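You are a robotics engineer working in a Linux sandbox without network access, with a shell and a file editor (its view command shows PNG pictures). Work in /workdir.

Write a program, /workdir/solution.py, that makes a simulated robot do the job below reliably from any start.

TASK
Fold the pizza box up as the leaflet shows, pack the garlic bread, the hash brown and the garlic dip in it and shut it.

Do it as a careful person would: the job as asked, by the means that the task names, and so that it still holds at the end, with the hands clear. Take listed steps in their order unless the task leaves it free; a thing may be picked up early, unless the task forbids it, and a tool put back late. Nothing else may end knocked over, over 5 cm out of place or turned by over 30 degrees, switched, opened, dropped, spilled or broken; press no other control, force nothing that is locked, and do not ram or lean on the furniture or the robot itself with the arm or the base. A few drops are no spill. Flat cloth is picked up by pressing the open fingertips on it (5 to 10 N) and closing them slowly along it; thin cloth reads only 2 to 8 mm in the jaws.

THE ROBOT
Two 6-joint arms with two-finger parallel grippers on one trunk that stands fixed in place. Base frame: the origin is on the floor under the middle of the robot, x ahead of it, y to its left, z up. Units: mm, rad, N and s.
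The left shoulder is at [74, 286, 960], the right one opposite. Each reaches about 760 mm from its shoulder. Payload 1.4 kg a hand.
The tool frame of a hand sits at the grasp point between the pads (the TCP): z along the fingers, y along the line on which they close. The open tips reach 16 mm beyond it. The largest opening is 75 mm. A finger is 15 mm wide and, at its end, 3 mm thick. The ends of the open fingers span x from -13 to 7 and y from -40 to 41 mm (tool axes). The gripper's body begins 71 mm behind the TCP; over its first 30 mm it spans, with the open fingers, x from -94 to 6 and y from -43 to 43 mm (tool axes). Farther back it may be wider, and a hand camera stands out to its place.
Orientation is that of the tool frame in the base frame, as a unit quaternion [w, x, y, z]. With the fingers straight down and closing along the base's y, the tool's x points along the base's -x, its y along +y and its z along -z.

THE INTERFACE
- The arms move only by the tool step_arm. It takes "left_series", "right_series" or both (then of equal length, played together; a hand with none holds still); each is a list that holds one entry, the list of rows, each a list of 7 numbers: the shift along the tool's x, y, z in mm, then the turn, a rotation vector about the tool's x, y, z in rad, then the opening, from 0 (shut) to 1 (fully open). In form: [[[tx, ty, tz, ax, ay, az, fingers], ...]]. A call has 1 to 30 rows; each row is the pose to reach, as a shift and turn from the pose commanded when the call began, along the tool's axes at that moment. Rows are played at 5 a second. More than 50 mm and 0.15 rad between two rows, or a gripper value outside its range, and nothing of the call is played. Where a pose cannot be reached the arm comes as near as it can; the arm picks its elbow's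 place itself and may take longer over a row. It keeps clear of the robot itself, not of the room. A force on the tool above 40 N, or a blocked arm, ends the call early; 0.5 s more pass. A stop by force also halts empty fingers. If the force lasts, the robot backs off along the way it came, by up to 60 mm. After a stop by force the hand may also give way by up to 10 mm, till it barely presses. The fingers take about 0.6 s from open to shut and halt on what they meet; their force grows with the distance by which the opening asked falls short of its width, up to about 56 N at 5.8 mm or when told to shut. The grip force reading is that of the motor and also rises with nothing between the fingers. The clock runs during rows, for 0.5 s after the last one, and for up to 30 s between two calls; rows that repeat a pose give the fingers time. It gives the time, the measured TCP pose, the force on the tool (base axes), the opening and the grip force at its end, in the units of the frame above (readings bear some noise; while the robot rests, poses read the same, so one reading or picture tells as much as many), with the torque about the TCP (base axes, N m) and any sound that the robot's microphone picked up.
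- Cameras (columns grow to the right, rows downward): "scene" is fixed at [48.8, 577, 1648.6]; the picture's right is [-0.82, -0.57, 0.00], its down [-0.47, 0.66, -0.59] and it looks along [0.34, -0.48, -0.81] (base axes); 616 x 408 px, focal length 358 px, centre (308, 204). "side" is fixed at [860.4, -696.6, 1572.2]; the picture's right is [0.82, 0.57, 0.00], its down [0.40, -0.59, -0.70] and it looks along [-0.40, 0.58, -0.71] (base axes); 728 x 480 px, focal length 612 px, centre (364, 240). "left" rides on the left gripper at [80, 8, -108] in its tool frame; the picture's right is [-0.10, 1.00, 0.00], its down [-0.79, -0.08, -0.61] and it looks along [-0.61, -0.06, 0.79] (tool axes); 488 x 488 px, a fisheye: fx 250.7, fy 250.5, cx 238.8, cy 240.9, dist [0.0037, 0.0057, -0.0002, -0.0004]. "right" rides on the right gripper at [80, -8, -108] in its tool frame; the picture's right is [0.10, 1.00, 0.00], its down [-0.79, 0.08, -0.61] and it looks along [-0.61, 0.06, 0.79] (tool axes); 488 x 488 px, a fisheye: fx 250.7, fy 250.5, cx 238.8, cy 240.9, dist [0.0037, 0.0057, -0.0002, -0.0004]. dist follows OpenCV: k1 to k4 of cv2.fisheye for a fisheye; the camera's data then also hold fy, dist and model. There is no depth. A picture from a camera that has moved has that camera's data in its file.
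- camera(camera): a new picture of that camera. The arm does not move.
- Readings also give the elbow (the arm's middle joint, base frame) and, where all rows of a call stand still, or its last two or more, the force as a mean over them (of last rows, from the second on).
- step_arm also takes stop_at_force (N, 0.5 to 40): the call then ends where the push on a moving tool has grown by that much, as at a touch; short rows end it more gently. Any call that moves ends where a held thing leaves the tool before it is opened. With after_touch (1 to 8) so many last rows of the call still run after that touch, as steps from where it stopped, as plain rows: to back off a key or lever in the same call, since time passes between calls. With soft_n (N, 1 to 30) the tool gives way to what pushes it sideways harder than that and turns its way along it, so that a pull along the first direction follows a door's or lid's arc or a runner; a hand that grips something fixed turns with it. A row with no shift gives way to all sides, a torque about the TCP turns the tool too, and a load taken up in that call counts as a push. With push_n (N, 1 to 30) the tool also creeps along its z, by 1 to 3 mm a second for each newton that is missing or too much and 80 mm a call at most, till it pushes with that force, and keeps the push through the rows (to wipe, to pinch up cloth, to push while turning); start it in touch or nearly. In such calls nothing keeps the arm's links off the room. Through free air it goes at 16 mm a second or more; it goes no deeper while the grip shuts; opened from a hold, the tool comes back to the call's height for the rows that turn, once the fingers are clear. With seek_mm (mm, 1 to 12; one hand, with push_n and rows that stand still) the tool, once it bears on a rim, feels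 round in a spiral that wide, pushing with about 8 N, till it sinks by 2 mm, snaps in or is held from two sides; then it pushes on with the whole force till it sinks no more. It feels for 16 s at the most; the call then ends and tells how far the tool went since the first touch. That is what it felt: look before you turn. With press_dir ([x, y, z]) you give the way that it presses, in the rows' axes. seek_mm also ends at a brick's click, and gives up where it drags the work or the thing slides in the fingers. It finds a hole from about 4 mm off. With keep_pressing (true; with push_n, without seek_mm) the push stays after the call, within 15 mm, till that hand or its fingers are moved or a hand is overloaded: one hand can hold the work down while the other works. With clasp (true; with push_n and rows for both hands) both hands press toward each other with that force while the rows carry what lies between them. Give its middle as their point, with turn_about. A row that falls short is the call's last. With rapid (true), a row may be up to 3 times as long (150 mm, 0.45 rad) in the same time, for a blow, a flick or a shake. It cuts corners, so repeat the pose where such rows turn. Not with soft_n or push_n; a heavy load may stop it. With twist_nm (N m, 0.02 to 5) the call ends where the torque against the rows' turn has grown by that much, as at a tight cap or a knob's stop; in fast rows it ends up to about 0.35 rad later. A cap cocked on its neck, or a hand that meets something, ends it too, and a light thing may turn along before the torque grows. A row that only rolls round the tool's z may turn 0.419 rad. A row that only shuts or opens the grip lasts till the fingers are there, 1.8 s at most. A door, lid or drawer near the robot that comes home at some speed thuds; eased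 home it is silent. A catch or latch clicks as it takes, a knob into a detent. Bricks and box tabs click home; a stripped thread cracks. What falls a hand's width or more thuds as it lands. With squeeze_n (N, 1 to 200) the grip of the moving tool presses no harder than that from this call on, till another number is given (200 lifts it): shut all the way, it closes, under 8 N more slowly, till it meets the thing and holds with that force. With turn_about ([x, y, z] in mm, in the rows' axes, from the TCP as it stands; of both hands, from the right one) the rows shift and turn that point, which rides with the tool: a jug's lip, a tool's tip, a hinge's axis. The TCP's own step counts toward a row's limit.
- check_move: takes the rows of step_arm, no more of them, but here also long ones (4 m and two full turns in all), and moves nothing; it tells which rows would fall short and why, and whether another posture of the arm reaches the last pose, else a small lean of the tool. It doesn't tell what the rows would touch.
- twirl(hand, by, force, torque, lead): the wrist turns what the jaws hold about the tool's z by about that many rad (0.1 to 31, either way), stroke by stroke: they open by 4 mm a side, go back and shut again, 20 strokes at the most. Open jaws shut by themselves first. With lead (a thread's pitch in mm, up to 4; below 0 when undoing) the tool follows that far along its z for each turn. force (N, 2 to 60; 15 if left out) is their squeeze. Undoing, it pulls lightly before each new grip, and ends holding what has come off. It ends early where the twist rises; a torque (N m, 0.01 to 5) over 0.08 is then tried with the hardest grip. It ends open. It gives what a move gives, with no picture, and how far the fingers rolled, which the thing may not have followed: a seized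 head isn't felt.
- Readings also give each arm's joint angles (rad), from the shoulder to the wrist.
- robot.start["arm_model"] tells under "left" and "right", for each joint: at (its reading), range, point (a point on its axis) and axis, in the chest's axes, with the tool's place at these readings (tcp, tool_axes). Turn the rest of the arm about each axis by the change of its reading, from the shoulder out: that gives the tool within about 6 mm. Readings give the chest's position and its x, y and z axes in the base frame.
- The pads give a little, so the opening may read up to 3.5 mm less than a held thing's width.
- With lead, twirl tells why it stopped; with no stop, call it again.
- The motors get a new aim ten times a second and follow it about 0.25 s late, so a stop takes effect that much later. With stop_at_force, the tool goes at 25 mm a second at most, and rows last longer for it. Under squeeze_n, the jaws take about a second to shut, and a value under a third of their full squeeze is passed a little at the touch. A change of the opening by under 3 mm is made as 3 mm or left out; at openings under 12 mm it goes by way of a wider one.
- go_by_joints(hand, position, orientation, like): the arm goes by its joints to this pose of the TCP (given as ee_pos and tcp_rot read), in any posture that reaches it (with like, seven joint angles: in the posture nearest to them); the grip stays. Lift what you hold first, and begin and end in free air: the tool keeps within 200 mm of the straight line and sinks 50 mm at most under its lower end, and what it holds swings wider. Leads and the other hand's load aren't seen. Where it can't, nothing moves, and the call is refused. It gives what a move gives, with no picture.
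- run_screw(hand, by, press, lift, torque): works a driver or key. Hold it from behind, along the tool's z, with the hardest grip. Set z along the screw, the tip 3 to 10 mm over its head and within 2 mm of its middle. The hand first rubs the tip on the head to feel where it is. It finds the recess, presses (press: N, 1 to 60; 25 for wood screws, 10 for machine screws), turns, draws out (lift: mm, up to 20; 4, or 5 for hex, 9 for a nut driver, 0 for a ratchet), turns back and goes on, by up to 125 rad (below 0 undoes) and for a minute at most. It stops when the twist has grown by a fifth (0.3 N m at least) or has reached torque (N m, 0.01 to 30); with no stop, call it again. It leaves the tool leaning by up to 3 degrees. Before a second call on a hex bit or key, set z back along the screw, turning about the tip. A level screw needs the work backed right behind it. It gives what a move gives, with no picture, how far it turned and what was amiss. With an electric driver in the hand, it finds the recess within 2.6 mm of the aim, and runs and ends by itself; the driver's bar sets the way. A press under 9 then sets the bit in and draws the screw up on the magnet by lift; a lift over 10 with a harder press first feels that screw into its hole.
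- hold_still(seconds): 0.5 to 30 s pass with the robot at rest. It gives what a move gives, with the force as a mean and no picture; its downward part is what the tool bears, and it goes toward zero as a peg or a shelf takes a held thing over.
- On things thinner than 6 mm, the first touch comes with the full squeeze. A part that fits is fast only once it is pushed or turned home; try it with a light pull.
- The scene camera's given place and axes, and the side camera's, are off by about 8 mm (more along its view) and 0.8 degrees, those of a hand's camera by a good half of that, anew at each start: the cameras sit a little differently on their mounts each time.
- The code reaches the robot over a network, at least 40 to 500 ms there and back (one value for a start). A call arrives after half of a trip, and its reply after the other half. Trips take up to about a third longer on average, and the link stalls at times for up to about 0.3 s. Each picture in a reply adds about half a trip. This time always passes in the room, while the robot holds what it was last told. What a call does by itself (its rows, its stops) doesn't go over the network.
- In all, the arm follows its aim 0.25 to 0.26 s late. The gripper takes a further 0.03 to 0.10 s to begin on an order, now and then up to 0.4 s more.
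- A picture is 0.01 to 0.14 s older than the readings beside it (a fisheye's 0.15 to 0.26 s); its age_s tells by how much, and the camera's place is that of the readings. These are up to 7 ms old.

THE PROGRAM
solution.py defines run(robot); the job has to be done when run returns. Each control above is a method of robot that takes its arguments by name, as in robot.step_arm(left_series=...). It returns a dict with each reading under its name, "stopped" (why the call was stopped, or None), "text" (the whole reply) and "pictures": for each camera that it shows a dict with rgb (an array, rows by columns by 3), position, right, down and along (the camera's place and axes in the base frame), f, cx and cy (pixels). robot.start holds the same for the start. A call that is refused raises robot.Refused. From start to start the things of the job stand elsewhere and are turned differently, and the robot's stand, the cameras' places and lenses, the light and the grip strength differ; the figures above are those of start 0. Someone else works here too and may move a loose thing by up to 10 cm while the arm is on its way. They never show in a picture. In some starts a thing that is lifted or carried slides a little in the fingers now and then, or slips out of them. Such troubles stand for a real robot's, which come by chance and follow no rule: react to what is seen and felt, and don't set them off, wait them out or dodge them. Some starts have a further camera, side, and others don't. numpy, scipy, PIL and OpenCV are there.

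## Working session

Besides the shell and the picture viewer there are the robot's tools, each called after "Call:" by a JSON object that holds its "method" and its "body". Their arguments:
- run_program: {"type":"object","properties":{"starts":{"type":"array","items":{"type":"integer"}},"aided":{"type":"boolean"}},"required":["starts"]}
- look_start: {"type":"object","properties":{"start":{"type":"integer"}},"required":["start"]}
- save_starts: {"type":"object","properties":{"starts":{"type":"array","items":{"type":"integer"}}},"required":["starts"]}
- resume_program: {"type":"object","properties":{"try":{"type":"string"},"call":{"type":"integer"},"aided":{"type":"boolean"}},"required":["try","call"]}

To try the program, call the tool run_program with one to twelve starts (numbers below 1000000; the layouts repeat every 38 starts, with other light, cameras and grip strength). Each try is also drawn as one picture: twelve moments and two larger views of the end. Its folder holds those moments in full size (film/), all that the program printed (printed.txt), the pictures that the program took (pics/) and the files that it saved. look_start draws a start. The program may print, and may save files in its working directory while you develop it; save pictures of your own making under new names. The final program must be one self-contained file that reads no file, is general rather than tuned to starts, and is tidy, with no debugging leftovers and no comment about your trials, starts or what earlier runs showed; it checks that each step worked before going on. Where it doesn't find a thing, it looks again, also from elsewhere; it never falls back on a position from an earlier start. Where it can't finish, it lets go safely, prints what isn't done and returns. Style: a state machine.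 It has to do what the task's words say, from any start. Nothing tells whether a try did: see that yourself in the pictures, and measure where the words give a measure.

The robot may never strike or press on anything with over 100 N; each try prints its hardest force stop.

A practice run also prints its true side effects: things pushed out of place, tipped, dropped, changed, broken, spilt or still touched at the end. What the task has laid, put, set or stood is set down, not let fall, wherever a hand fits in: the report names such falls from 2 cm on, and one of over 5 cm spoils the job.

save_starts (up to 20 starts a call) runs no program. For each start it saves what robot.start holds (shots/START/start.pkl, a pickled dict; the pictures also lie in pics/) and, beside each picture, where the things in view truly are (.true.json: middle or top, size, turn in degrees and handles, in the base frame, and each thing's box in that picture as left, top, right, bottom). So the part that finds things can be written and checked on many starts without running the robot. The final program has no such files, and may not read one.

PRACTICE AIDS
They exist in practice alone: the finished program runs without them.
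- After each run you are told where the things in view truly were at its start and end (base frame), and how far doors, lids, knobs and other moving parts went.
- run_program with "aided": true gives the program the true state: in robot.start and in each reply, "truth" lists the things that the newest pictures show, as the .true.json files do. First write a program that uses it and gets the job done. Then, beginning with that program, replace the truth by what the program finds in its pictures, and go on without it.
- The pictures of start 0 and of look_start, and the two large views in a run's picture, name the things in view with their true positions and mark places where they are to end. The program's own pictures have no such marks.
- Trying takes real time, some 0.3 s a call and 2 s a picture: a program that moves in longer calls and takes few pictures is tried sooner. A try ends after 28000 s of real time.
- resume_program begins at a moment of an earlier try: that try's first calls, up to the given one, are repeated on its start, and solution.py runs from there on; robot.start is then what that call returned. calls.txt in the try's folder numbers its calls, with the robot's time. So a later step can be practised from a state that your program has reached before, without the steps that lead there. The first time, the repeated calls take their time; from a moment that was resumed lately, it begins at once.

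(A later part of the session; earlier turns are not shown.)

```bash
cd /workdir; cat src/c_vision.py src/d_arm.py
```

```text
# --------------------------------------------------------------------------
# Pictures
# --------------------------------------------------------------------------

class Picture:
    """A picture with its lens; `eye` is the camera's pose (x right, y down, z along)."""

    def __init__(self, data):
        self.rgb = np.asarray(data['rgb'], np.float32)
        axes = np.column_stack([data['right'], data['down'], data['along']])
        self.eye = pose(data['position'], Rotation.from_matrix(axes).as_matrix())
        self.focal = np.array([data['f'], data.get('fy', data['f'])])
        self.centre = np.array([data['cx'], data['cy']])
        self.dist = data['dist'] if data.get('model') == 'fisheye' else None
        smooth = gaussian_filter(self.rgb, (0.6, 0.6, 0))
        red, blue = smooth[..., 0], smooth[..., 2]
        self.warmth = (red - blue) / (red + blue + 25)
        self.light = np.log(smooth.mean(2) + 12)
        self.usable = np.zeros(self.light.shape, np.uint8)
        self.usable[4:-4, 4:-4] = 1
        if self.dist is not None:
            rows, columns = np.indices(self.usable.shape)
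            self.usable[np.hypot(columns - self.centre[0], rows - self.centre[1]) > 1.06 * self.focal[0]] = 0

    def project(self, points):
        """Pixels of points given in the camera's frame."""
        side, depth = points[..., :2], points[..., 2:]
        if self.dist is None:
            return self.centre + self.focal * side / np.maximum(depth, 1e-3)
        radius = np.linalg.norm(side, axis=-1, keepdims=True) + 1e-9
        angle = np.minimum(np.arctan2(radius, depth), 1.7)
        bent = angle * (1 + sum(k * angle ** (2 * i + 2) for i, k in enumerate(self.dist)))
        return self.centre + self.focal * side * bent / radius

    def rays(self, pixels):
        """Unit directions, in the camera's frame, of pixels."""
        side = (np.asarray(pixels, float) - self.centre) / self.focal
        bent = np.linalg.norm(side, axis=-1, keepdims=True) + 1e-9
        if self.dist is None:
            angle = np.arctan(bent)
        else:
            angle = bent
            for _ in range(5):
                angle = bent / (1 + sum(k * angle ** (2 * i + 2) for i, k in enumerate(self.dist)))
        return np.concatenate([side / bent * np.sin(angle), np.cos(angle)], -1)

    @staticmethod
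    def read(layer, pixels, order=1):
        return map_coordinates(layer, [pixels[..., 1], pixels[..., 0]], order=order, mode='nearest')

    def sees(self, pixels):
        return self.read(self.usable, pixels, 0) > 0

    def hide(self, hulls):
        """Marks convex bodies, given in the camera's frame, as covering the picture."""
        cover = np.zeros_like(self.usable)
        for hull in hulls:
            share = np.linspace(0, 1, 5)[:, None, None, None]
            lines = self.project(hull[:, None] * share + hull[None] * (1 - share)).reshape(-1, 2)
            cv2.fillConvexPoly(cover, cv2.convexHull(np.clip(lines, -2000, 2000).astype(np.int32)), 1)
        self.usable[cv2.dilate(cover, np.ones((11, 11), np.uint8)) > 0] = 0


OUTLINE, OVERLAP, SCORE = 0, 1, 2
LINE_WEIGHTS = np.array([1.0, 0.5, 0.4])


def mark_places(poses, chosen, lifts):
    frames = np.array([poses[name] for name in PANELS])[MARK_PANEL[chosen]]
    places = MARK_PLACE[chosen] + lifts[:, None] * Z
    return np.einsum('nij,nj->ni', frames[:, :3, :3], places) + frames[:, :3, 3], frames[:, :3, :3]


class Lines:
    """The box's lines as a picture should show them, from the camera pose `eye` in the box's frame.

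    An OUTLINE has card on its inner side only, an OVERLAP on both, a SCORE is an unfolded crease.
    """

    def __init__(self, picture, eye, folds, panels=None):
        poses = panel_poses(folds)
        every = np.arange(len(MARK_PANEL))
        middle, axes = mark_places(poses, every, np.zeros(len(every)))
        along = np.einsum('nij,nj->ni', axes, MARK_ALONG)
        out = np.einsum('nij,nj->ni', axes, MARK_OUT)
        sight = middle - eye[:3, 3]
        aside = unit(np.cross(along, sight))
        aside *= np.sign((aside * out).sum(1))[:, None]
        facing = -np.sign((axes[:, :, 2] * sight).sum(1))
        fold = np.array([abs(folds.get(name, 0)) for name in PANELS])[MARK_PANEL]
        score = MARK_CREASE & (fold < 20)
        lifts = CARD / 2 * np.where(score, facing, np.sign((axes[:, :, 2] * aside).sum(1)))
        places = middle + lifts[:, None] * axes[:, :, 2]
        distance = np.linalg.norm(sight, axis=1)
        hidden = first_hits(poses, eye[:3, 3], places - 1.0 * out).min(0) < 1 - 9 / distance
        backed = np.isfinite(first_hits(poses, eye[:3, 3], places + 2.0 * aside).min(0))
        narrow = np.isfinite(first_hits(poses, eye[:3, 3], places + 5.0 * aside).min(0))
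        kinds = np.where(score, SCORE, np.where(backed, OVERLAP, OUTLINE))
        into = inverse(eye)
        pixels = picture.project(apply(into, places))
        tangents = picture.project(apply(into, places + along)) - pixels
        normals = unit(tangents)[:, ::-1] * [1, -1]
        outward = picture.project(apply(into, places + aside)) - pixels
        normals *= np.sign((normals * outward).sum(1))[:, None]
        keep = (~hidden & picture.sees(pixels) & (np.linalg.norm(tangents, axis=1) > 0.15)
                & (np.abs((axes[:, :, 2] * unit(sight)).sum(1)) > 0.06) & (score | (backed == narrow)))
        if panels is not None:
            keep &= np.isin(MARK_PANEL, [list(PANELS).index(name) for name in panels])
        self.chosen, self.lifts, self.kinds = every[keep], lifts[keep], kinds[keep]
        self.places, self.pixels, self.normals = places[keep], pixels[keep], normals[keep]

    def evidence(self, picture, reach):
        """How much each line shows (0 to 1) when moved along its normal, and those shifts in pixels."""
        shifts = np.arange(-reach - 3, reach + 3.01, 0.5)
        tangents = self.normals[:, ::-1] * [1, -1]
        grid = (self.pixels[:, None, None] + shifts[None, :, None, None] * self.normals[:, None, None]
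                + np.array([-2., 0, 2])[None, None, :, None] * tangents[:, None, None])
        warmth = picture.read(picture.warmth, grid).mean(2)
        light = picture.read(picture.light, grid).mean(2)
        outline = (warmth[:, 3:-9] - warmth[:, 9:-3]) / 0.10
        overlap = np.abs(light[:, 4:-8] - light[:, 8:-4]) / 0.12
        score = (np.minimum(light[:, :-12], light[:, 12:]) - light[:, 6:-6]) / 0.04
        on_card = np.minimum(warmth[:, :-12], warmth[:, 12:]) > picture.card_warmth - 0.08
        by_card = warmth[:, :-12] > picture.card_warmth - 0.08
        kinds = self.kinds[:, None]
        value = np.where(kinds == OUTLINE, outline * by_card, np.where(kinds == OVERLAP, overlap, score) * on_card)
        value = np.maximum(value, 0) * picture.sees(grid[:, 6:-6, 1])
        return value / (1 + value), shifts[6:-6]

    def match(self, picture, reach):
        """How far along its normal each line is found, and its weight (0 if it is not)."""
        value, shifts = self.evidence(picture, reach)
        best = (value * (1 - 0.35 * (shifts / reach) ** 2)).argmax(1).clip(1, len(shifts) - 2)
        rows = np.arange(len(best))
        sharp = value / (1 - value)
        before, peak, after = (sharp[rows, best + k] for k in (-1, 0, 1))
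        fine = 0.25 * (after - before) / np.maximum(2 * peak - before - after, 1e-6)
        found = (peak > 0.45) & (peak >= np.maximum(before, after))
        return shifts[best] + fine.clip(-0.5, 0.5), found * LINE_WEIGHTS[self.kinds]


def card_warmth(picture, eye, folds):
    """The card's colour in this picture, from where the box should lie."""
    poses = panel_poses(folds)
    spots = np.vstack([apply(poses[name], np.c_[0.8 * panel.hull + 0.2 * panel.middle, np.zeros(len(panel.hull))])
                       for name, panel in PANELS.items()] +
                      [[(u, v, CARD) for u in range(-80, 81, 20) for v in range(-80, 81, 20)]])
    pixels = picture.project(apply(inverse(eye), spots))
    pixels = pixels[picture.sees(pixels)]
    return np.percentile(picture.read(picture.warmth, pixels), 70) if len(pixels) else 0.2


def shifted(eye, change, pivot):
    """The pose moved by three shifts (mm) and three turns (degrees) round the pivot."""
    return pose(change[:3]) @ about(pivot, rotation(np.radians(change[3:6]))) @ eye


def shift_between(eye, moved, pivot):
    move = moved @ inverse(eye)
    return np.r_[apply(move, pivot) - pivot, np.degrees(rotation_vector(move[:3, :3]))]


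class Fit:
    """The camera's pose in the box's frame, and the `loose` folds, fitted to a picture.

    `spread` is the covariance of the guess, as `shifted` round the camera counts it.
    `loose` maps each fold that may change to its own spread in degrees.
    """

    def __init__(self, picture, eye, spread, folds, loose, panels=None):
        self.picture, self.guess, self.given, self.names = picture, eye, folds, list(loose)
        prior = block_diag(spread, np.diag(np.square(list(loose.values()))))[:6 + len(loose), :6 + len(loose)]
        self.change, self.covariance = np.zeros(len(prior)), prior
        self.count, self.share = 0, 0.0
        for reach in (None, 5, 3, 2):
            lines = Lines(picture, *self.state(self.change), panels)
            if len(lines.pixels) < 8:
                break
            now = self.offsets(lines, self.change)
            slopes = np.array([(self.offsets(lines, self.change + 0.01 * e) - now) / 0.01
                               for e in np.eye(len(prior))]).T
            if reach is None:
                self.change = self.search(lines, slopes, prior)
            else:
                self.refine(lines, slopes, prior, reach)
        self.eye, self.folds = self.state(self.change)
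        self.doubts = dict(zip(self.names, np.sqrt(np.diag(self.covariance))[6:]))

    def state(self, change):
        folds = dict(self.given)
        for name, delta in zip(self.names, change[6:]):
            folds[name] = folds.get(name, 0) + delta
        return shifted(self.guess, change, self.guess[:3, 3]), folds

    def offsets(self, lines, change):
        eye, folds = self.state(change)
        places = mark_places(panel_poses(folds), lines.chosen, lines.lifts)[0]
        return ((self.picture.project(apply(inverse(eye), places)) - lines.pixels) * lines.normals).sum(1)

    def search(self, lines, slopes, prior):
        """Tries many changes, ever closer round those that lay most lines on the picture's."""
        root = np.linalg.cholesky(prior)
        slopes = slopes @ root
        reach = min(math.ceil(3 * np.percentile(np.linalg.norm(slopes, axis=1), 80)), 60)
        if reach <= 4:
            return self.change
        value, shifts = lines.evidence(self.picture, reach)
        value = np.maximum(value - 0.15, 0) * LINE_WEIGHTS[lines.kinds][:, None] ** 2
        value[:, [0, -1]] = 0
        chance = np.random.default_rng(0)
        tries = chance.normal(size=(6000, len(prior))) * 1.2
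        for blur in reach / np.array([7, 9, 12, 16, 24, 40]):
            wide = gaussian_filter(maximum_filter1d(value, 1 + 2 * round(blur), axis=1), (0, blur + 1))
            index = np.rint((tries @ slopes.T - shifts[0]) * 2).astype(int).clip(0, len(shifts) - 1)
            total = wide[np.arange(len(wide)), index].sum(1) - 0.15 * (tries ** 2).sum(1)
            best = tries[np.argsort(-total)[:60]]
            mixed = best[chance.integers(60, size=(3, 2500))]
            tries = np.vstack([best, mixed[0] + chance.uniform(0.1, 0.7, (2500, 1)) * (mixed[1] - mixed[2])])
        return root @ best[0]

    def refine(self, lines, slopes, prior, reach):
        found, weight = lines.match(self.picture, reach)
        stiffness, step = np.linalg.inv(prior), np.zeros(len(prior))
        for width in (reach, reach / 2, reach / 3, reach / 4, reach / 4):
            trust = weight / (1 + ((slopes @ step - found) / max(width, 0.6)) ** 2) ** 2
            information = slopes.T @ (slopes * trust[:, None]) + stiffness
            step = np.linalg.solve(information, slopes.T @ (trust * found) - stiffness @ self.change)
        self.change = self.change + step
        self.covariance = np.linalg.inv(information)
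        good = (weight > 0) & (np.abs(slopes @ step - found) < 1.0)
        outline = lines.kinds == OUTLINE
        self.count, self.share = int(good.sum()), float(good[outline].sum() / max(outline.sum(), 1))


# --------------------------------------------------------------------------
# The arms
# --------------------------------------------------------------------------

JOINTS = [0, 1, 3, 4, 5, 6]
OPEN = 75.0
TIP = np.array([2.0, 0, 16.0])
MOTOR_STIFFNESS = np.array([230, 330, 450, 12, 12, 11.0])        # N m a rad, seen in the readings
GEAR_GIVE = np.radians([0.04, 0.04, 0.02, 0.53, 0.7, 0.5])        # rad a N m, not seen in them


class Chain:
    """An arm's six joints: a swivel, three pitch joints, and two that cross in the wrist."""

    def __init__(self, model, chest):
        self.home = np.array(model['at'])[JOINTS]
        self.limits = np.array(model['range'])[JOINTS]
        self.points = np.array(model['point'])[JOINTS] + chest
        self.axes = unit(np.array(model['axis'])[JOINTS])
        self.tool = pose(np.array(model['tcp']) + chest,
                         Rotation.from_matrix(np.array(model['tool_axes']).T).as_matrix())
        wrist = self.points[5] + self.axes[5] * (self.axes[5] @ (self.points[4] - self.points[5]))
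        self.wrist = apply(inverse(self.tool), wrist)
        self.shoulder = np.linalg.norm((self.points[1] - self.points[0])[:2]), self.points[1, 2]
        self.links = np.linalg.norm(np.diff([*self.points[1:4], wrist], axis=0), axis=1)
        angles = self.shape(self.tool[None])[0][0]
        self.signs = np.sign([self.shape(self.forward(self.home + 0.05 * e)[None])[0][0][k] - angles[k]
                              for k, e in enumerate(np.eye(6))])
        self.zero = self.home - self.signs * angles

    def unfold(self, angles):
        """The tool's pose, and each joint's point and axis."""
        link, points, axes = np.eye(4), [], []
        for point, axis, change in zip(self.points, self.axes, angles - self.home):
            points.append(apply(link, point))
            axes.append(link[:3, :3] @ axis)
            link = link @ about(point, rotation(axis * change))
        return link @ self.tool, np.array(points), np.array(axes)

    def forward(self, angles):
        return self.unfold(angles)[0]

    def shape(self, tools):
        """For many tool poses: the joints' plain angles, and shoulder, elbow, neck and wrist."""
        wrist = tools[:, :3, :3] @ self.wrist + tools[:, :3, 3]
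        foot = self.points[0] * [1, 1, 0]
        out = unit((wrist - foot) * [1, 1, 0])
        side = np.cross(Z, out)
        along, camera = tools[:, :3, 2], tools[:, :3, 0]
        pitch = np.arctan2((along * out).sum(1), -along[:, 2])
        yaw = np.arcsin((along * side).sum(1).clip(-1, 1))
        ahead = np.cos(pitch)[:, None] * out + np.sin(pitch)[:, None] * Z
        roll = np.arctan2((np.cross(ahead, along) * camera).sum(1), -(ahead * camera).sum(1))
        neck = wrist + self.links[2] * np.cross(ahead, side)
        shoulder = foot + self.shoulder[0] * out + self.shoulder[1] * Z
        reach, rise = ((neck - shoulder) * out).sum(1), neck[:, 2] - shoulder[:, 2]
        upper, fore = self.links[:2]
        bend = np.arccos(((reach ** 2 + rise ** 2 - upper ** 2 - fore ** 2) / (2 * upper * fore)).clip(-1, 1))
        lift = np.arctan2(rise, reach) + np.arctan2(fore * np.sin(bend), upper + fore * np.cos(bend))
        elbow = shoulder + upper * (np.cos(lift)[:, None] * out + np.sin(lift)[:, None] * Z)
        angles = np.column_stack([np.arctan2(out[:, 1], out[:, 0]), lift, bend, pitch - lift + bend, yaw, roll])
        return angles, np.stack([shoulder, elbow, neck, wrist], 1)

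    def solve(self, tools):
        """The joint angles for many tool poses."""
        return self.zero + self.signs * self.shape(np.asarray(tools))[0]

    def sweep(self, start, goal):
        """The tool's pose at each share of a way on which all joints turn evenly."""
        a, b = self.solve([start, goal])
        return lambda share: self.forward(a + share * (b - a))

    def slack(self, tools):
        """How far (rad) the joints stay from their limits and the elbow from being straight."""
        angles = self.solve(tools)
        return np.minimum(angles - self.limits[:, 0] - [0, 0, 0.3, 0, 0.3, 0],
                          self.limits[:, 1] - angles - [0, 0, 0.22, 0, 0.3, 0]).min(1)

    def torques(self, angles, load):
        """On each joint (N m): from the arm's weight, and from a load (force, moment round the TCP)."""
        tool, points, axes = self.unfold(angles)
        middles = [(points[1] + points[2]) / 2, (points[2] + points[3]) / 2, (points[3] + points[4]) / 2,
                   points[5], apply(tool, [-42, 0, -95])]
        weights = np.triu(np.ones((6, 5)), -1) * [12.8, 9.8, 4.4, 3.9, 6.9]
        levers = (weights[..., None] * (np.array(middles)[None] - points[:, None])).sum(1)
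        return ((np.cross(levers, -Z) * axes).sum(1) / 1000,
                ((np.cross(tool[:3, 3] - points, load[:3]) / 1000 + load[3:]) * axes).sum(1))


FINGER_PROFILE = [(16, -8, 2.0), (0, -23, 4.6), (-11, -30, 6.5), (-30, -46, 14.5), (-50, -80, 23), (-66, -92, 25)]


def finger_offset(width):
    return 0.515 * width


def hand_hulls(width):
    """Convex pieces of a hand in its tool frame: two fingers, the rail, the motor, the camera's rod."""
    hulls = []
    for sign in (-1, 1):
        finger = np.array([(x, sign * (finger_offset(width) + y), z) for z, back, thick in FINGER_PROFILE
                           for x in (6.0, back) for y in (0, thick)])
        hulls += [finger[:12], finger[8:]]
    for xs, ys, zs in (((-94, 8), (-46, 46), (-92, -62)), ((-76, -12), (-32, 32), (-165, -92)),
                       ((-12, 98), (-18, 18), (-124, -92))):
        hulls.append(np.array([(x, y, z) for x in xs for y in ys for z in zs], float))
    return hulls


def finger_outline():
    """Points on the open fingers' outline as their camera sees it: place, direction, outside, weight."""
    marks = []
    edges = [((6, 1.76, 16), (6, 6.5, -11), Y, 8, 1), ((6, 6.5, -11), (6, 22.6, -50), Y, 10, 1),
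             ((6, 0, 16), (6, 1.76, 16), Z, 1, 4),
             ((-10.1, 0, 16), (-23.2, 0, 0), -Y, 6, 1), ((-23.2, 0, 0), (-42.2, 0, -30), -Y, 8, 1)]
    for flip in ([1, -1, 1], [1, 1, 1]):
        for a, b, outside, count, weight in edges:
            a, b = (np.array([a, b]) + finger_offset(OPEN) * Y) * flip
            marks += [(a + (b - a) * (k + 1) / (count + 1), unit(b - a), outside * flip, weight)
                      for k in range(count)]
    return [np.array(column) for column in zip(*marks)]


def remounted(mount, change):
    return mount @ pose(change[:3], rotation(np.radians(change[3:])))


def fit_mount(picture, mount):
    """How a hand's camera sits off its given place, from the open fingers: change, covariance, or None."""
    places, along, outside, weights = finger_outline()
    spread = np.array([5, 5, 5, 0.3, 0.3, 0.3])

    def pixels(change, points=places):
        return picture.project(apply(inverse(remounted(mount, change)), points))

    change = np.zeros(6)
    normals = unit(pixels(change, places + along) - pixels(change))[:, ::-1] * [1, -1]
    normals *= np.sign((normals * (pixels(change, places + outside) - pixels(change))).sum(1))[:, None]
    rise = np.dstack(np.gradient(gaussian_filter(picture.light, 1.0))[::-1])
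    tries = np.mgrid[-15:16, -15:16, -18:19:3].reshape(3, -1).T
    spots = np.rint(picture.project(apply(inverse(mount), places) - tries[:, None])).astype(int)
    change[:3] = tries[((rise[spots[..., 1], spots[..., 0]] * normals).sum(2).clip(0, 0.15) @ weights).argmax()]
    grey = gaussian_filter(picture.rgb.mean(2), 0.6)
    for reach in (3, 2, 1.5):
        shifts = np.arange(-reach - 1, reach + 1.01, 0.25)
        values = picture.read(grey, pixels(change)[:, None] + shifts[:, None] * normals[:, None])
        steps = values[:, 8:] - values[:, :-8]
        peaks = np.maximum(steps - 0.6 * steps.max(1, keepdims=True), 0) + 1e-9
        found = pixels(change) + (peaks @ shifts[4:-4] / peaks.sum(1))[:, None] * normals
        trust = np.sqrt(weights) * (steps.max(1) > 8) / 0.4
        fit = least_squares(lambda x: np.r_[((pixels(x) - found) * normals).sum(1) * trust, x / spread],
                            change, loss='soft_l1')
        change = fit.x
    if np.mean((np.abs(fit.fun[:-6]) < 2) & (trust > 0)) < 0.75:
        return None
    return change, np.linalg.inv(fit.jac.T @ fit.jac) + np.diag([0.4, 0.1, 1.0, 0, 0, 0])
```

```bash
cd /workdir; cat src/e_belief.py src/f_robot.py src/g_space.py src/h_survey.py
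```

```text
# --------------------------------------------------------------------------
# What is known: the box's place and folds, and the errors of arms and cameras
# --------------------------------------------------------------------------

TABLE = 740.0
NO_LOAD = np.zeros(6)


def placed(x, y, yaw, tilt=0.0):
    """The box's pose on the table; with a tilt, it stands on its front edge."""
    return pose([x, y, TABLE + (CARD / 2 - FRONT_V) * sind(tilt)], turn(Z, yaw) @ turn(X, tilt))


class Belief:
    """A Kalman filter.  The table's top is the reference; all else is measured against the box on it."""

    ARM = [8, 8, 8, 1, 1, 1.5, 1, 1, 2.5, 2.5, 2.5]        # the foot's shift and tilt, the joints' offsets
    MOUNT = [5, 5, 5, 0.3, 0.3, 0.3]
    FIXED = [10, 10, 14, 0.8, 0.8, 0.8]
    SPREADS = {'box': [0, 0, 0], 'left arm': ARM, 'right arm': ARM, 'left': MOUNT, 'right': MOUNT,
               'scene': FIXED, 'side': FIXED}
    NOISE = np.diag(np.square([0.6, 0.6, 0.6, 0.12, 0.12, 0.12]))

    def __init__(self, chains):
        self.chains = chains
        ends = np.cumsum([len(spread) for spread in self.SPREADS.values()])
        self.parts = {name: slice(end - len(spread), end) for (name, spread), end in zip(self.SPREADS.items(), ends)}
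        self.state = np.zeros(ends[-1])
        self.covariance = np.diag(np.concatenate(list(self.SPREADS.values())) ** 2)
        self.folds = dict.fromkeys(list(PANELS)[1:], 0.0)
        self.tilt = 0.0

    def part(self, name, state=None):
        return (self.state if state is None else state)[self.parts[name]]

    def reset(self, name, values, covariance):
        part = self.parts[name]
        self.state[part] = values
        self.covariance[part, :] = self.covariance[:, part] = 0
        self.covariance[part, part] = covariance

    def loosen(self, name, spread):
        part = self.parts[name]
        self.covariance[part, part] += np.diag(np.square(spread, dtype=float))

    def box(self, state=None):
        return placed(*self.part('box', state), self.tilt)

    def foot(self, hand, state=None):
        errors = self.part(hand + ' arm', state)
        return shifted(np.eye(4), np.r_[errors[:5], 0], self.chains[hand].points[0])

    def joint_errors(self, hand, angles, load, state=None):
        sag = GEAR_GIVE * sum(self.chains[hand].torques(angles, load))
        return np.radians(self.part(hand + ' arm', state)[5:]) + sag

    def truly(self, hand, angles, load=NO_LOAD, state=None):
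        """The pose that takes what is read at these joint angles to where it truly is."""
        chain = self.chains[hand]
        bent = chain.forward(angles + self.joint_errors(hand, angles, load, state))
        return self.foot(hand, state) @ bent @ inverse(chain.forward(angles))

    def order(self, hand, tool, push=NO_LOAD):
        """The pose to command, so that the tool is truly at `tool` while it exerts the load `push`."""
        chain = self.chains[hand]
        angles = chain.solve([inverse(self.foot(hand)) @ tool])[0]
        give = chain.torques(angles, push)[1] / MOTOR_STIFFNESS
        return chain.forward(angles - self.joint_errors(hand, angles, -push) + give)

    def eye(self, camera, picture, angles=None, state=None):
        """Where the camera was, in the box's frame."""
        eye = remounted(picture.eye, self.part(camera, state))
        if camera in HANDS:
            eye = self.truly(camera, angles, state=state) @ eye
        return inverse(self.box(state)) @ eye

    def slopes(self, measure, names):
        slopes = np.zeros((len(measure(self.state)), len(self.state)))
        for name in names:
            for k in range(self.parts[name].start, self.parts[name].stop):
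                slopes[:, k] = (measure(self.state + 0.01 * np.eye(len(self.state))[k]) - measure(self.state)) / 0.01
        return slopes

    def fit(self, camera, picture, angles, loose, panels=None):
        """Fits the box to a picture; `accept` then takes the result over."""
        eye = self.eye(camera, picture, angles)
        slopes = self.slopes(lambda state: shift_between(eye, self.eye(camera, picture, angles, state), eye[:3, 3]),
                             ['box', camera] + [camera + ' arm'] * (camera in HANDS))
        spread = slopes @ self.covariance @ slopes.T + self.NOISE
        picture.card_warmth = card_warmth(picture, eye, self.folds)
        fit = Fit(picture, eye, spread, self.folds, loose, panels)
        fit.gain = self.covariance @ slopes.T @ np.linalg.inv(spread)
        fit.learnt = spread - fit.covariance[:6, :6]
        fit.surprise = math.sqrt(fit.change[:6] @ np.linalg.solve(spread, fit.change[:6]))
        return fit

    def accept(self, fit):
        self.state += fit.gain @ fit.change[:6]
        self.covariance -= fit.gain @ fit.learnt @ fit.gain.T
        self.covariance = (self.covariance + self.covariance.T) / 2
        self.folds = fit.folds

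    def touched(self, hand, angles, load, place, height):
        """Takes over that the point of the hand that is read to be at `place` is truly at this height."""
        def measure(state):
            return apply(self.truly(hand, angles, load, state), place)[2:]
        self.loosen(hand + ' arm', [0, 0, 0.4] + [0] * 8)
        slopes = self.slopes(measure, [hand + ' arm'])
        gain = self.covariance @ slopes.T / (slopes @ self.covariance @ slopes.T + 0.2 ** 2)
        self.state += gain @ (height - measure(self.state))
        self.covariance -= gain @ slopes @ self.covariance


# --------------------------------------------------------------------------
# Moving and looking
# --------------------------------------------------------------------------

class Failed(Exception):
    """A step did not work."""


def at_tip(point, axes, tip=TIP):
    """The tool pose with these axes whose fingertip is at the point."""
    return pose(np.asarray(point, float) - axes @ tip, axes)


class Stop:
    """A true tool pose on a hand's way.

    The joints are soft, so the command leads by as much as makes the point `tip` exert the force `push`.
    The way there takes `rows` rows or more, of `pace` mm at most; it is straight, or a `swing` of the joints.
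    """

    def __init__(self, tool, opening=None, push=(0, 0, 0), tip=TIP, rows=1, pace=46, swing=False):
        self.tool, self.opening, self.push, self.tip = tool, opening, np.asarray(push, float), tip
        self.rows, self.pace, self.swing = rows, pace, swing


def read_pose(reply, hand):
    w, x, y, z = reply[hand + '_tcp_rot']
    return pose(reply[hand + '_ee_pos'], Rotation.from_quat([x, y, z, w]).as_matrix())


class Body:
    """The robot, moved in true places by way of the belief."""

    def __init__(self, robot):
        self.robot, self.reply = robot, robot.start
        start = robot.start
        self.chains = {hand: Chain(start['arm_model'][hand], np.array(start['chest position'])) for hand in HANDS}
        self.belief = Belief(self.chains)
        self.commands = {hand: read_pose(start, hand) for hand in HANDS}
        self.openings = {hand: start[hand + '_gripper_width'] for hand in HANDS}
        self.mounts = {hand: inverse(self.commands[hand]) @ Picture(start['pictures'][hand]).eye for hand in HANDS}

    def angles(self, hand):
        return np.array(self.reply[hand + '_joint angles'])[JOINTS]

    def width(self, hand):
        return self.reply[hand + '_gripper_width']

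    def load(self, hand):
        return np.r_[self.reply[hand + '_force'], self.reply[hand + '_moment']]

    def tool(self, hand):
        return self.belief.truly(hand, self.angles(hand), self.load(hand)) @ read_pose(self.reply, hand)

    def tips(self, hand):
        """The two fingertips in the tool's frame."""
        return TIP + np.outer([-1, 1], Y) * finger_offset(self.width(hand))

    def touched(self, hand, heights):
        """Takes over that a fingertip rests on something; `heights` tells what lies under each."""
        above = apply(self.tool(hand), self.tips(hand))[:, 2] - heights
        k = above.argmin()
        if abs(above[k]) > 5:
            raise Failed(f'the {hand} hand does not rest where it should')
        self.belief.touched(hand, self.angles(hand), self.load(hand),
                            apply(read_pose(self.reply, hand), self.tips(hand)[k]), heights[k])
        return above

    def play(self, hand, commands, openings, gripping=True, **options):
        """Sends commanded poses, one a row.  Unless `gripping`, it is no fault if the jaws lose touch."""
        done = 0
        while done < len(commands):
            part = slice(done, done + 30)
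            steps = [inverse(self.commands[hand]) @ command for command in commands[part]]
            rows = [[*step[:3, 3].tolist(), *rotation_vector(step[:3, :3]).tolist(), float(np.clip(width / OPEN, 0, 1))]
                    for step, width in zip(steps, openings[part])]
            self.reply = self.robot.step_arm(**{hand + '_series': [rows]}, **options)
            self.commands[hand], self.openings[hand] = commands[part][-1], openings[part][-1]
            short = [line for line in self.reply['text'].split('\n') if 'out of reach' in line or 'would meet' in line]
            stopped = self.reply['stopped'] or ''
            if stopped or short:
                self.commands[hand] = read_pose(self.reply, hand)
                if short or gripping or 'held thing left' not in stopped:
                    raise Failed(f'the {hand} arm stopped: {stopped or short[0]}')
                done += int(re.search(r'row (\d+)', stopped).group(1))
                commands = commands[:done] + [blend(self.commands[hand], commands[done - 1], k) for k in (0.5, 1)] + commands[done:]
                openings = openings[:done] + openings[done - 1:done] * 2 + openings[done:]
            else:
                done += len(rows)

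    def trace(self, hand, stops, **options):
        """Goes from one Stop to the next."""
        chain, commands, openings = self.chains[hand], [self.commands[hand]], [self.openings[hand]]
        for stop in stops:
            load = np.r_[stop.push, np.cross(stop.tool[:3, :3] @ stop.tip, stop.push) / 1000]
            start, goal = commands[-1], self.belief.order(hand, stop.tool, load)
            way = chain.sweep(start, goal) if stop.swing else lambda share: blend(start, goal, share)
            fine = [way(share) for share in np.linspace(0, 1, 7)]
            longest = (np.array([gap(a, b) for a, b in zip(fine, fine[1:])]) / [stop.pace, 0.14]).max()
            count = max(stop.rows, math.ceil(6 * longest))
            commands += [way((k + 1) / count) for k in range(count)]
            openings += [openings[-1] if stop.opening is None else stop.opening] * count
        self.play(hand, commands[1:], openings[1:], **options)

    def picture(self, camera):
        picture = Picture(self.robot.camera(camera=camera)['pictures'][camera])
        if camera in HANDS:
            picture.angles = self.angles(camera)
        return picture

    def cover_hand(self, hand, picture):
        back = inverse(remounted(self.mounts[hand], self.belief.part(hand)))
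        picture.hide([apply(back, hull) for hull in hand_hulls(self.width(hand))[:6]])


# --------------------------------------------------------------------------
# Room for the hands.  Whatever stands above the table is a cloud of points.
# --------------------------------------------------------------------------

def lattice(xs, ys, zs):
    return np.stack(np.meshgrid(xs, ys, zs), -1).reshape(-1, 3).astype(float)


def post(x, y, radius, low, high):
    return np.array([(x + radius * cosd(a), y + radius * sind(a), z)
                     for a in range(0, 360, 30) for z in np.arange(low, high + 1, 20)])


SHELF_FRONT, SHELF_END, SHELF_LOW, SHELF_HIGH = 172, 425, 790, 862        # the beam that carries the arms
TRUNK = np.vstack([lattice([SHELF_FRONT], np.linspace(-SHELF_END, SHELF_END, 71), np.linspace(SHELF_LOW, SHELF_HIGH, 3)),
                   lattice(np.arange(60, SHELF_FRONT, 20), np.linspace(-SHELF_END, SHELF_END, 35), [SHELF_HIGH]),
                   post(60, 300, 70, 860, 1000), post(60, -300, 70, 860, 1000), post(-40, 0, 45, 860, 1400)])


def panel_points(panel, spacing):
    ring = np.vstack([np.linspace(a, b, 1 + math.ceil(np.linalg.norm(b - a) / 5))[:-1]
                      for a, b in zip(panel.hull, np.roll(panel.hull, -1, 0))])
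    low, high = panel.hull.min(0), panel.hull.max(0)
    inner = lattice(np.arange(low[0], high[0], spacing), np.arange(low[1], high[1], spacing), [0])[:, :2]
    inner = inner[(inner @ panel.normals.T < panel.offsets - 2).all(1)]
    return np.c_[np.vstack([ring, inner]), np.full(len(ring) + len(inner), CARD / 2)]


PANEL_POINTS = {name: panel_points(panel, 14) for name, panel in PANELS.items()}


def box_cloud(box, folds, without=()):
    poses = panel_poses(folds)
    cloud = np.vstack([box[:3, 3]] + [apply(box @ poses[name], PANEL_POINTS[name]) for name in PANELS if name not in without])
    return cloud[cloud[:, 2] > TABLE + CARD]


FINGER_PLANES = [ConvexHull(hull).equations for hull in hand_hulls(0)[2:4]]
BODY_PLANES = [ConvexHull(hull).equations for hull in hand_hulls(0)[4:]]
BODY_CORNERS = np.vstack(hand_hulls(0)[4:])
WRIST_BLOCKS = np.array([[(-34, -34, -32), (96, 34, 52)], [(-42, -44, 30), (42, 44, 112)]], float)


def clearance(chain, tool, width, cloud):
    """How far (mm, up to 40) a hand and its wrist stay from the cloud, and all but the fingers from the table."""
    _, _, neck, wrist = chain.shape(tool[None])[1][0]
    side, up = unit(np.cross(Z, wrist - chain.points[0])), unit(neck - wrist)
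    points = (cloud - wrist) @ np.column_stack([np.cross(side, up), side, up])
    room = min(40.0, apply(tool, BODY_CORNERS)[:, 2].min() - TABLE - CARD, wrist[2] - TABLE - 45,
               *(np.maximum(low - points, points - high).max(1).min() for low, high in WRIST_BLOCKS))
    points = apply(inverse(tool), cloud)
    points = points[(np.abs(points - [0, 0, -75]) < [140, 105, 132]).all(1)]
    if len(points):
        folded = np.c_[points[:, 0], np.abs(points[:, 1]) - finger_offset(width), points[:, 2]]
        for planes, spots in [(p, folded) for p in FINGER_PLANES] + [(p, points) for p in BODY_PLANES]:
            room = min(room, (spots @ planes[:, :3].T + planes[:, 3]).max(1).min())
    return room


# --------------------------------------------------------------------------
# Finding things.  A view is a picture with its camera's pose in the base frame.
# --------------------------------------------------------------------------

def seen(view, layer, points):
    """A layer's values at points of the room, and whether the picture shows them."""
    picture, eye = view
    points = apply(inverse(eye), points)
    pixels = picture.project(points)
    return picture.read(layer, pixels), picture.sees(pixels) & (points[..., 2] > 0)


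def brownness(picture):
    """1 where a picture has the card's colour, -1 where it is grey or white."""
    grey = np.percentile(picture.warmth[picture.usable > 0], 30)
    return np.interp(picture.warmth - grey, [0.05, 0.13, 0.42, 0.5], [-1, 1, 1, -1]).astype(np.float32)


def find_pattern(views, brown, plain, middle, reach):
    """The (x, y, yaw) within `reach` of `middle` that lays the points `brown` on card and `plain` beside it.

    Also gives how well they agree, from -1 to 1, in the view that shows them best.
    """
    points = np.vstack([brown, plain])
    weights = np.r_[np.full(len(brown), 0.5 / len(brown)), np.full(len(plain), -0.5 / len(plain))]
    layers = [brownness(picture) for picture, _ in views]
    step = np.array([18.0, 18.0, 6.0])
    for _ in range(3):
        xs, ys, yaws = (m + s * np.arange(-(r // s), r // s + 1) for m, r, s in zip(middle, reach, step))
        shifts = lattice(xs, ys, [TABLE])
        scores = np.array([[np.prod(seen(view, layer, shifts[:, None] + points @ turn(Z, yaw).T), 0) @ weights
                            for view, layer in zip(views, layers)] for yaw in yaws])
        turned, moved = np.unravel_index(scores.sum(1).argmax(), (len(yaws), len(shifts)))
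        middle, reach, step = [*shifts[moved, :2], yaws[turned]], 1.4 * step, step / 3
    return np.array(middle), scores[turned, :, moved].max()


def find_box(view, folds, middle, reach):
    """Looks for the box's silhouette."""
    poses = panel_poses(folds)
    eye = apply(inverse(placed(*middle)), view[1][:3, 3])
    rim, axes = mark_places(poses, np.flatnonzero(~MARK_CREASE), np.zeros((~MARK_CREASE).sum()))
    aside = unit(np.cross(np.einsum('nij,nj->ni', axes, MARK_ALONG[~MARK_CREASE]), rim - eye))[::3]
    points = np.vstack([rim[::3] + k * aside for k in (-14, 14)] + [lattice([-60, 0, 60], [-60, 0, 60], [CARD])])
    on_card = np.isfinite(first_hits(poses, eye, points).min(0))
    return find_pattern([view], points[on_card], points[~on_card], middle, reach)


LEAFLET_FACE = turn(Y, 30)
LEAFLET = lattice([0], np.linspace(-215, 215, 23), np.linspace(0, 300, 16)) @ LEAFLET_FACE.T
DRAWINGS = [(a, h) for a in (-152, -54, 49, 153) for h in (134, 221)] + [(-100, 45), (102, 45)]


def find_leaflet(views):
    """Looks for the leaflet's drawings and the paper between them; gives the middle of its foot."""
    brown = [(0, a + da, h + dh) for a, h in DRAWINGS for da, dh in ((-17, 0), (17, 0), (0, 7), (0, -9))]
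    plain = ([(0, a, h) for a in (-200, -102, 0, 102, 200) for h in (100, 165, 180, 255)]
             + [(0, a, h) for a in (-180, -30, 0, 25, 185) for h in (15, 45, 75)]
             + [(0, a, h) for a in (-152, -52, 52, 152) for h in (93, 183, 270)])
    return find_pattern(views, brown @ LEAFLET_FACE.T, plain @ LEAFLET_FACE.T, (700, 150, 0), (220, 330, 36))


def find_table_edge(views):
    """The x of the table's front edge: the farthest long line that the views show in the table's plane."""
    xs, ys = np.arange(130, 400, 2.0), np.arange(-280, 600, 8.0)
    points = lattice(xs, ys, [TABLE]).reshape(len(ys), len(xs), 3)
    strength = np.zeros(len(xs))
    for view in views:
        light, shown = seen(view, view[0].light, points)
        shown &= seen(view, brownness(view[0]), points)[0] < 0
        eye = view[1][:3, 3]
        for height in (SHELF_LOW, SHELF_HIGH):
            spots = points + (eye - points) * (height - TABLE) / (eye[2] - TABLE)
            shown &= (spots[..., 0] > SHELF_FRONT + 8) | (np.abs(spots[..., 1]) > SHELF_END + 15)
        steps = (np.roll(light, -3, 1) - np.roll(light, 3, 1)) * (maximum_filter1d(~shown, 11, 1, mode='constant', cval=1) == 0)
        strength += np.abs(np.median(steps.reshape(-1, 10, len(xs)), 1)).clip(0, 0.2).mean(0) / len(views)
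    return xs[strength >= 0.7 * strength.max()].max() if strength.max() > 0.035 else SHELF_FRONT, strength.max()
```

```bash
cd /workdir; cat src/h_moves.py dev/rig.py dev/x_common.py dev/mk dev/lib.py
```

```text
# --------------------------------------------------------------------------
# Ways of bending a crease with one hand
# --------------------------------------------------------------------------

KEEPS, KEEPS_HELD, SETTING_TIME = 0.5, 0.59, 4.0        # the share of a bend that stays, and after so many s
JAW = 1 / (2 * finger_offset(1.0))                      # the opening read, for each mm between the pads
WIDEST = OPEN / JAW
FULL_PRESS = 27.0                                       # N; well under the force at which the arm stops


class Jaws:
    """A hand set across a crease: one fingertip, the anchor, stands on the flat card inside of it."""

    def __init__(self, box, name, along, flip):
        panel = PANELS[name]
        self.axis = box[:3, :3] @ panel.axis
        self.out = np.cross(Z, self.axis)
        self.axes = tool_axes(-Z, flip * self.axis)
        self.inner = -np.sign(self.axes[:, 1] @ self.out)
        self.corner = apply(box, panel.crease.mean(0)) + along * self.axis + CARD / 2 * Z

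    def stop(self, roll, inset, between, lift=0.0, press=0.0, shove=0.0, **more):
        """Rolled inward round the anchor by `roll` degrees, with `between` mm from pad to pad."""
        tip = TIP + self.inner * between / 2 * Y
        return Stop(at_tip(self.corner - inset * self.out + lift * Z, turn(self.axis, roll) @ self.axes, tip),
                    push=-press * Z - shove * self.out, tip=tip, **more)


class Stroke:
    """The anchor holds the card down, the other pad takes the panel's free edge, and the hand rolls.

    All hangs on friction, so the press is kept right step by step, and the squeeze is eased as the hand
    leans.  A steep panel slides up the pad and ends pinched by its faces.
    """

    def __init__(self, body, hand, jaws, length, angle):
        self.body, self.hand, self.jaws, self.angle = body, hand, jaws, angle
        span = length * cosd(angle) + CARD / 2 * sind(angle)
        self.inset = self.farthest = min(25.0, WIDEST - 6 - span)
        self.between = self.inset + span - 1
        self.flat = angle < 4.5
        self.order, self.press, self.shove = -3.5 if self.flat else -1.5 if angle < 12 else 0.0, 17.0, 0.0
        self.wanted = FULL_PRESS if angle < 18 else 22.0
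        self.roll = 0.0

    def stop(self, **more):
        return self.jaws.stop(self.order, self.inset, self.between, 0, self.press, self.shove, **more)

    def anchor_inset(self):
        anchor = apply(self.body.tool(self.hand), self.body.tips(self.hand)[int(self.jaws.inner > 0)])
        return (self.jaws.corner - anchor) @ self.jaws.out

    def go(self, stops, **options):
        """Moves, then feels how far the hand has rolled, where the anchor is, and how hard it presses."""
        body, hand = self.body, self.hand
        body.trace(hand, stops, **options)
        self.roll = math.degrees(math.asin(body.tool(hand)[:3, 2] @ self.jaws.out))
        self.between = body.width(hand) / JAW
        self.inset = np.clip(self.anchor_inset(), 0, self.farthest)
        self.press += 0.7 * np.clip(self.wanted - body.load(hand)[2], -12, 7)

    def gripping(self):
        return self.body.reply[self.hand + '_gripper_force'] > 2 and self.body.width(self.hand) > 1

    def take(self):
        """The pad is laid to the edge while the fingertips still slide; then the anchor is pressed down."""
        stop, order, inset, between = self.jaws.stop, self.order, self.inset, self.between
        wide = between + 7
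        self.go([stop(order, inset, wide, 9, opening=wide * JAW), stop(order, inset, wide, 5),
                 stop(order, inset, wide, 0, 2, rows=2), stop(order, inset, between, 0, 2, opening=between * JAW, rows=2),
                 self.stop(rows=3)], squeeze_n=self.squeeze())
        self.go([self.stop(rows=2), self.stop(opening=0, rows=2)])

    def squeeze(self):
        if self.flat and self.roll < 18:
            return 18
        if self.angle < 18:
            return np.interp(self.roll, [8, 16, 24], [14, 10, 7])
        return np.interp(self.roll, [8, 20], [10, 7])

    def roll_to(self, last):
        """Returns whether the edge is still held."""
        while self.gripping() and self.roll < last - 3 and self.order < last + 12:
            if self.roll > 0 and self.angle < 18:
                shoved = self.body.load(self.hand)[:3] @ self.jaws.out
                self.shove += np.clip(0.7 * (np.interp(self.roll, [15, 25], [7, 3]) - shoved), -3, 3)
            step = 5 if self.flat and self.roll < 18 else 8 if self.roll < 20 and self.angle < 18 else 15
            self.order += min(step, last - self.roll)
            self.go([self.stop()], squeeze_n=self.squeeze())
        return self.gripping()

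    def pinch(self, last):
        """Returns whether the panel has come to lie between the pads."""
        self.order, self.inset, self.between = 0.0, 2, CARD
        self.go([self.stop(rows=9)], squeeze_n=32)
        if not 1 < self.between < 8:
            return False
        self.order, self.wanted, self.press = last + 3, 12, self.press - 10
        self.go([self.stop()])
        self.order += np.clip(last - self.roll, -8, 8)
        return True

    def hold(self):
        self.go([self.stop(rows=2), self.stop(rows=round(5 * SETTING_TIME) - 5)])

    def release(self):
        stop, roll, inset = self.jaws.stop, self.roll, self.anchor_inset()
        wide = min(WIDEST, self.between + 45)
        self.body.trace(self.hand, [stop(roll, inset, wide, 2, 4, opening=wide * JAW, rows=2),
                                    stop(0.7 * roll, inset + 5, WIDEST, 9, opening=OPEN),
                                    stop(0, inset + 15, WIDEST, 12), stop(0, inset + 15, WIDEST, 72)])


def pinch_tool(box, folds, name, spot, inward, flip):
    """The tool pose with the fingertips on both faces of a panel, at its flat `spot`, pointing `inward`."""
    inward = unit([*inward, 0])
    flat = at_tip([*spot, CARD / 2], tool_axes(inward, flip * np.cross(Z, inward)))
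    return box @ panel_poses(folds)[name] @ flat


def backed(tool, distance):
    return tool @ pose([0, 0, -distance])


def raised(tool, height):
    return pose([0, 0, height]) @ tool


# ---------------- dev rig ----------------
import pickle,os,time
np.set_printoptions(suppress=True,precision=1,linewidth=200)
TN={'left side':'side-','right side':'side+','left front ear':'front ear-','right front ear':'front ear+','left back ear':'back ear-','right back ear':'back ear+','front wall':'front','wall top':'top','inner wall':'inner','back wall':'back','lid':'lid','lid flap':'flap','left lid wing':'wing-','right lid wing':'wing+'}
class Spy:
    """wraps the robot: logs calls, keeps the truth"""
    def __init__(s,robot):
        s.r=robot; s.start=robot.start; s.Refused=robot.Refused; s.log=[]; s.truth={}; s.note(robot.start); s.n=0; s.body=None; s.snaps={}; s.marks={}
    def snap(s):
        d={k:v for k,v in vars(s.body).items() if k not in('robot','belief','chains','reply')}
        return pickle.dumps(dict(body=d,belief={k:v for k,v in vars(s.body.belief).items() if k!='chains'},reply={k:v for k,v in s.body.reply.items() if k not in('pictures','truth')},truth=s.truth,model=s.model))
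    def mark(s,name): s.snaps[s.n]=s.snap(); s.marks[name]=s.n; print(f'== {name} @{s.n} t={s.body.reply["t"]:.0f}')
    def note(s,r):
        for t in r.get('truth') or []: s.truth[t['name']]=t
    def __getattr__(s,name):
        def call(**kw):
            r=getattr(s.r,name)(**kw); s.note(r); s.n+=1
            e=dict(n=s.n,name=name,kw=kw,reply={k:v for k,v in r.items() if k not in('pictures','truth')},true=dict(s.truth))
            if s.body is not None and name=='camera':
                b=s.body; e.update(state=b.belief.state.copy(),cov=b.belief.covariance.astype(np.float32),folds=dict(b.belief.folds),last={k:v for k,v in b.reply.items() if k not in('pictures','truth')})
            if s.body is not None: e['cmd']=dict(s.body.commands)
            for l in r['text'].split('\n'):
                if any(w in l for w in('click','thud','crack','heard','leant')): print('SOUND',l[:100])
            s.log.append(e); return r
        return call
    def folds(s): return {v:s.truth['pizza box '+k]['now'] for k,v in TN.items() if 'pizza box '+k in s.truth}
    def show(s,*names):
        t=s.truth.get('pizza box',{}); return ' '.join(f'{k}={v:.0f}' for k,v in s.folds().items() if (k in names if names else abs(v)>=1))+" box %.0f %.0f %.0f %s"%(*t.get('centre',[0,0])[:2],t.get('yaw',0),t.get('tilt') or '')
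    def save(s): s.snaps[s.n]=s.snap(); pickle.dump(dict(log=s.log,snaps=s.snaps,marks=s.marks,model=s.model),open('log.pkl','wb'))
def dev_look(b,h,loose={},say=True):
    p=b.picture(h); b.cover_hand(h,p); F=b.belief.fit(h,p,p.angles,loose)
    if F.share>0.4: b.belief.accept(F)
    if say or F.share<=0.4: print(' look',h,F.count,'%.2f %.1f'%(F.share,F.surprise),F.change[:3],{k:round(F.folds[k]) for k in loose})
    return F
def dev_calibrate(b,spy,hands=HANDS):
    t=spy.truth['pizza box']; b.belief.reset('box',[*t['centre'][:2],t['yaw']],np.diag([9,9,1.])); B=b.belief.box()
    park={'left':pose([250,480,960],tool_axes(-Z,-X)),'right':pose([250,-480,960],tool_axes(-Z,-X))}
    b.park=park
    for h in hands:
        foot=b.chains[h].points[0]
        for k,(p,roll,tilt,lean) in enumerate((((30,0,130),0,15,0),((0,-60,110),70,10,15),((0,60,110),-70,10,-15),((90,0,90),0,30,0))):
            p=apply(B,p); out=unit((p-foot)*[1,1,0]); R=tool_axes(turn(np.cross(out,Z),tilt)@turn(out,lean)@-Z,turn(Z,roll)@-out)
            if b.chains[h].slack([at_tip(p,R)])[0]<0.02: print('skip',h,k); continue
            b.trace(h,[Stop(at_tip(p,R),swing=True),Stop(at_tip(p,R))])
            if k==0:
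                r=fit_mount(b.picture(h),b.mounts[h]); b.belief.reset(h,*r)
            dev_look(b,h,say=False)
    print('box',b.belief.part('box'),spy.show())
def run(robot):
    spy=Spy(robot)
    if 'RESUME' in globals():
        import base64,zlib
        d=pickle.loads(zlib.decompress(base64.b64decode(RESUME[1]))); spy.n=RESUME[0]; spy.truth={**d['truth'],**spy.truth}; spy.model=d['model']
        b=Body.__new__(Body); vars(b).update(d['body']); b.robot=spy; b.reply=d['reply']
        b.chains={h:Chain(spy.model[h],np.array([0,0,960.])) for h in HANDS}; b.belief=Belief(b.chains); vars(b.belief).update(d['belief'])
    else: b=Body(spy); spy.model=robot.start['arm_model']
    spy.body=b
    try: experiment(b,spy)
    except Failed as e: print('FAILED',e)
    finally: spy.save()
def cloud(b,without=()):
    T=b.robot.truth; P=[apply(pose(T[n]['centre'],turn(Z,T[n]['yaw'])),lattice(*[np.linspace(-a/2,a/2,6) for a in T[n]['size']])) for n in('garlic bread','hash brown','garlic dip') if n in T]
    return np.vstack([TRUNK,box_cloud(b.belief.box(),b.belief.folds,without)]+P)
def travel(b,h,goal,opening=OPEN,without=()):
    now=b.tool(h); C=cloud(b,without); ch=b.chains[h]; need=min(12,clearance(ch,now,b.width(h),C)-2,clearance(ch,goal,opening,C)-2)
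    def over(T,top,out): return pose(out*unit((T[:3,3]-ch.points[0])*[1,1,0])+max(0,top-T[2,3])*Z)@T
    ways=[[]]
    for top in np.arange(min(now[2,3],goal[2,3])+30,1120,30):
        ways+=[[over(now,top,o1),over(goal,top,o2)] for o1,o2 in((0,0),(0,50),(50,0),(50,50),(0,-50),(-50,0),(-50,50),(50,-50),(100,100),(-50,-50))]
    for vias in ways:
        if vias and ch.slack(np.array(vias)).min()<0.05: continue
        P=[now,*vias,goal]; W=[b.width(h)]+[opening]*2
        if all(clearance(ch,way(k),w,C)>need for way,w in ((ch.sweep(p,q),w) for p,q,w in zip(P,P[1:],W)) for k in np.linspace(0.06,.94,10)): break
    else: raise Failed('no way')
    b.trace(h,[Stop(p,None if k==0 and vias else opening,swing=True) for k,p in enumerate(P[1:])]+[Stop(goal)])
def rate(b,h,tools,widths,C):
    s=b.chains[h].slack(np.array([b.belief.order(h,t) for t in tools])).min()
    return min(s*100,min(clearance(b.chains[h],t,w,C) for t,w in zip(tools,np.broadcast_to(widths,len(tools)))))
def sync(b,spy,h='left'):
    if b.belief.tilt:
        b.picture(h); b.picture('scene'); b.belief.folds.update(spy.folds()); t=spy.truth['pizza box']; b.belief.reset('box',[*t['centre'][:2],t['yaw']],np.diag([1,1,.2])); b.belief.tilt=t['tilt']; return
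    b.belief.folds.update(spy.folds()); t=spy.truth['pizza box']; b.belief.reset('box',[*t['centre'][:2],t['yaw']],np.diag([9,9,1.])); F=dev_look(b,h,say=False)
    t=spy.truth['pizza box']; e=b.belief.part('box')-[*t['centre'][:2],t['yaw']]
    if abs(e).max()>3: print('(boxerr',e,')',end='')
    if abs(e).max()>5: b.belief.reset('box',[*t['centre'][:2],t['yaw']],np.diag([1,1,.2]))
#!/bin/bash
# dev/mk exp.py [run mark]
cat /workdir/src/*.py /workdir/dev/rig.py /workdir/dev/x_common.py /workdir/dev/x_new.py "$1" > /workdir/solution.py
if [ -n "$2" ]; then python3 - "$2" "$3" >> /workdir/solution.py <<'P'
import sys,pickle,base64,zlib,glob
D=pickle.load(open(glob.glob(f'/workdir/runs/{sys.argv[1]}*/log.pkl')[0],'rb')); n=int(sys.argv[2])
print('RESUME=',(n,base64.b64encode(zlib.compress(D['snaps'][n]))))
P
fi
import glob,json,pickle,sys,time
for f in sorted(glob.glob('/workdir/src/*.py')): exec(compile(open(f).read(),f,'exec'))
np.set_printoptions(suppress=True,precision=1,linewidth=200)
def load(f):
    d=json.load(open(f[:-3]+'json')); d['rgb']=cv2.imread(f)[...,::-1]; return Picture(d)
def overlay(pic,eye,folds,s=2,gain=1.0,extra=None):
    I=cv2.resize((255*(pic.rgb[...,::-1]/255)**(1/gain)).astype(np.uint8),None,fx=s,fy=s,interpolation=cv2.INTER_CUBIC)
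    L=Lines(pic,eye,folds)
    for p,k in zip(L.pixels,L.kinds): cv2.circle(I,tuple(int(v) for v in ((p+.5)*s-.5)*8),8,[(0,0,255),(0,255,0),(255,0,0)][k],-1,cv2.LINE_AA,3)
    for c in cv2.findContours(cv2.resize(pic.usable,None,fx=s,fy=s),cv2.RETR_LIST,cv2.CHAIN_APPROX_NONE)[0]: cv2.polylines(I,[c],True,(0,255,255),1)
    return I
def grid(ims,cols):
    w=max(i.shape[1] for i in ims);h=max(i.shape[0] for i in ims); M=np.zeros((h*((len(ims)+cols-1)//cols),w*cols,3),np.uint8)
    for k,i in enumerate(ims): M[(k//cols)*h:(k//cols)*h+i.shape[0],(k%cols)*w:(k%cols)*w+i.shape[1]]=i
    return M
def topview(pic,eye,u0,v0,w,h,s,z=3):
    u,v=np.meshgrid(np.arange(int(w*s))/s+u0,np.arange(int(h*s))/s+v0)
    q=pic.project(apply(inverse(eye),np.stack([u,v,0*u+z],-1))).astype(np.float32)
    return cv2.remap(pic.rgb[...,::-1].copy(),q[...,0],q[...,1],cv2.INTER_CUBIC),pic.sees(q)
exec(open('/workdir/dev/rig.py').read())
def true_box(truth):
    """box pose averaged over the flat panels' centres"""
    t={x['name']:x for x in truth}; b=t['pizza box']
    return pose([*b['centre'][:2],740],turn(Z,b['yaw']))
```

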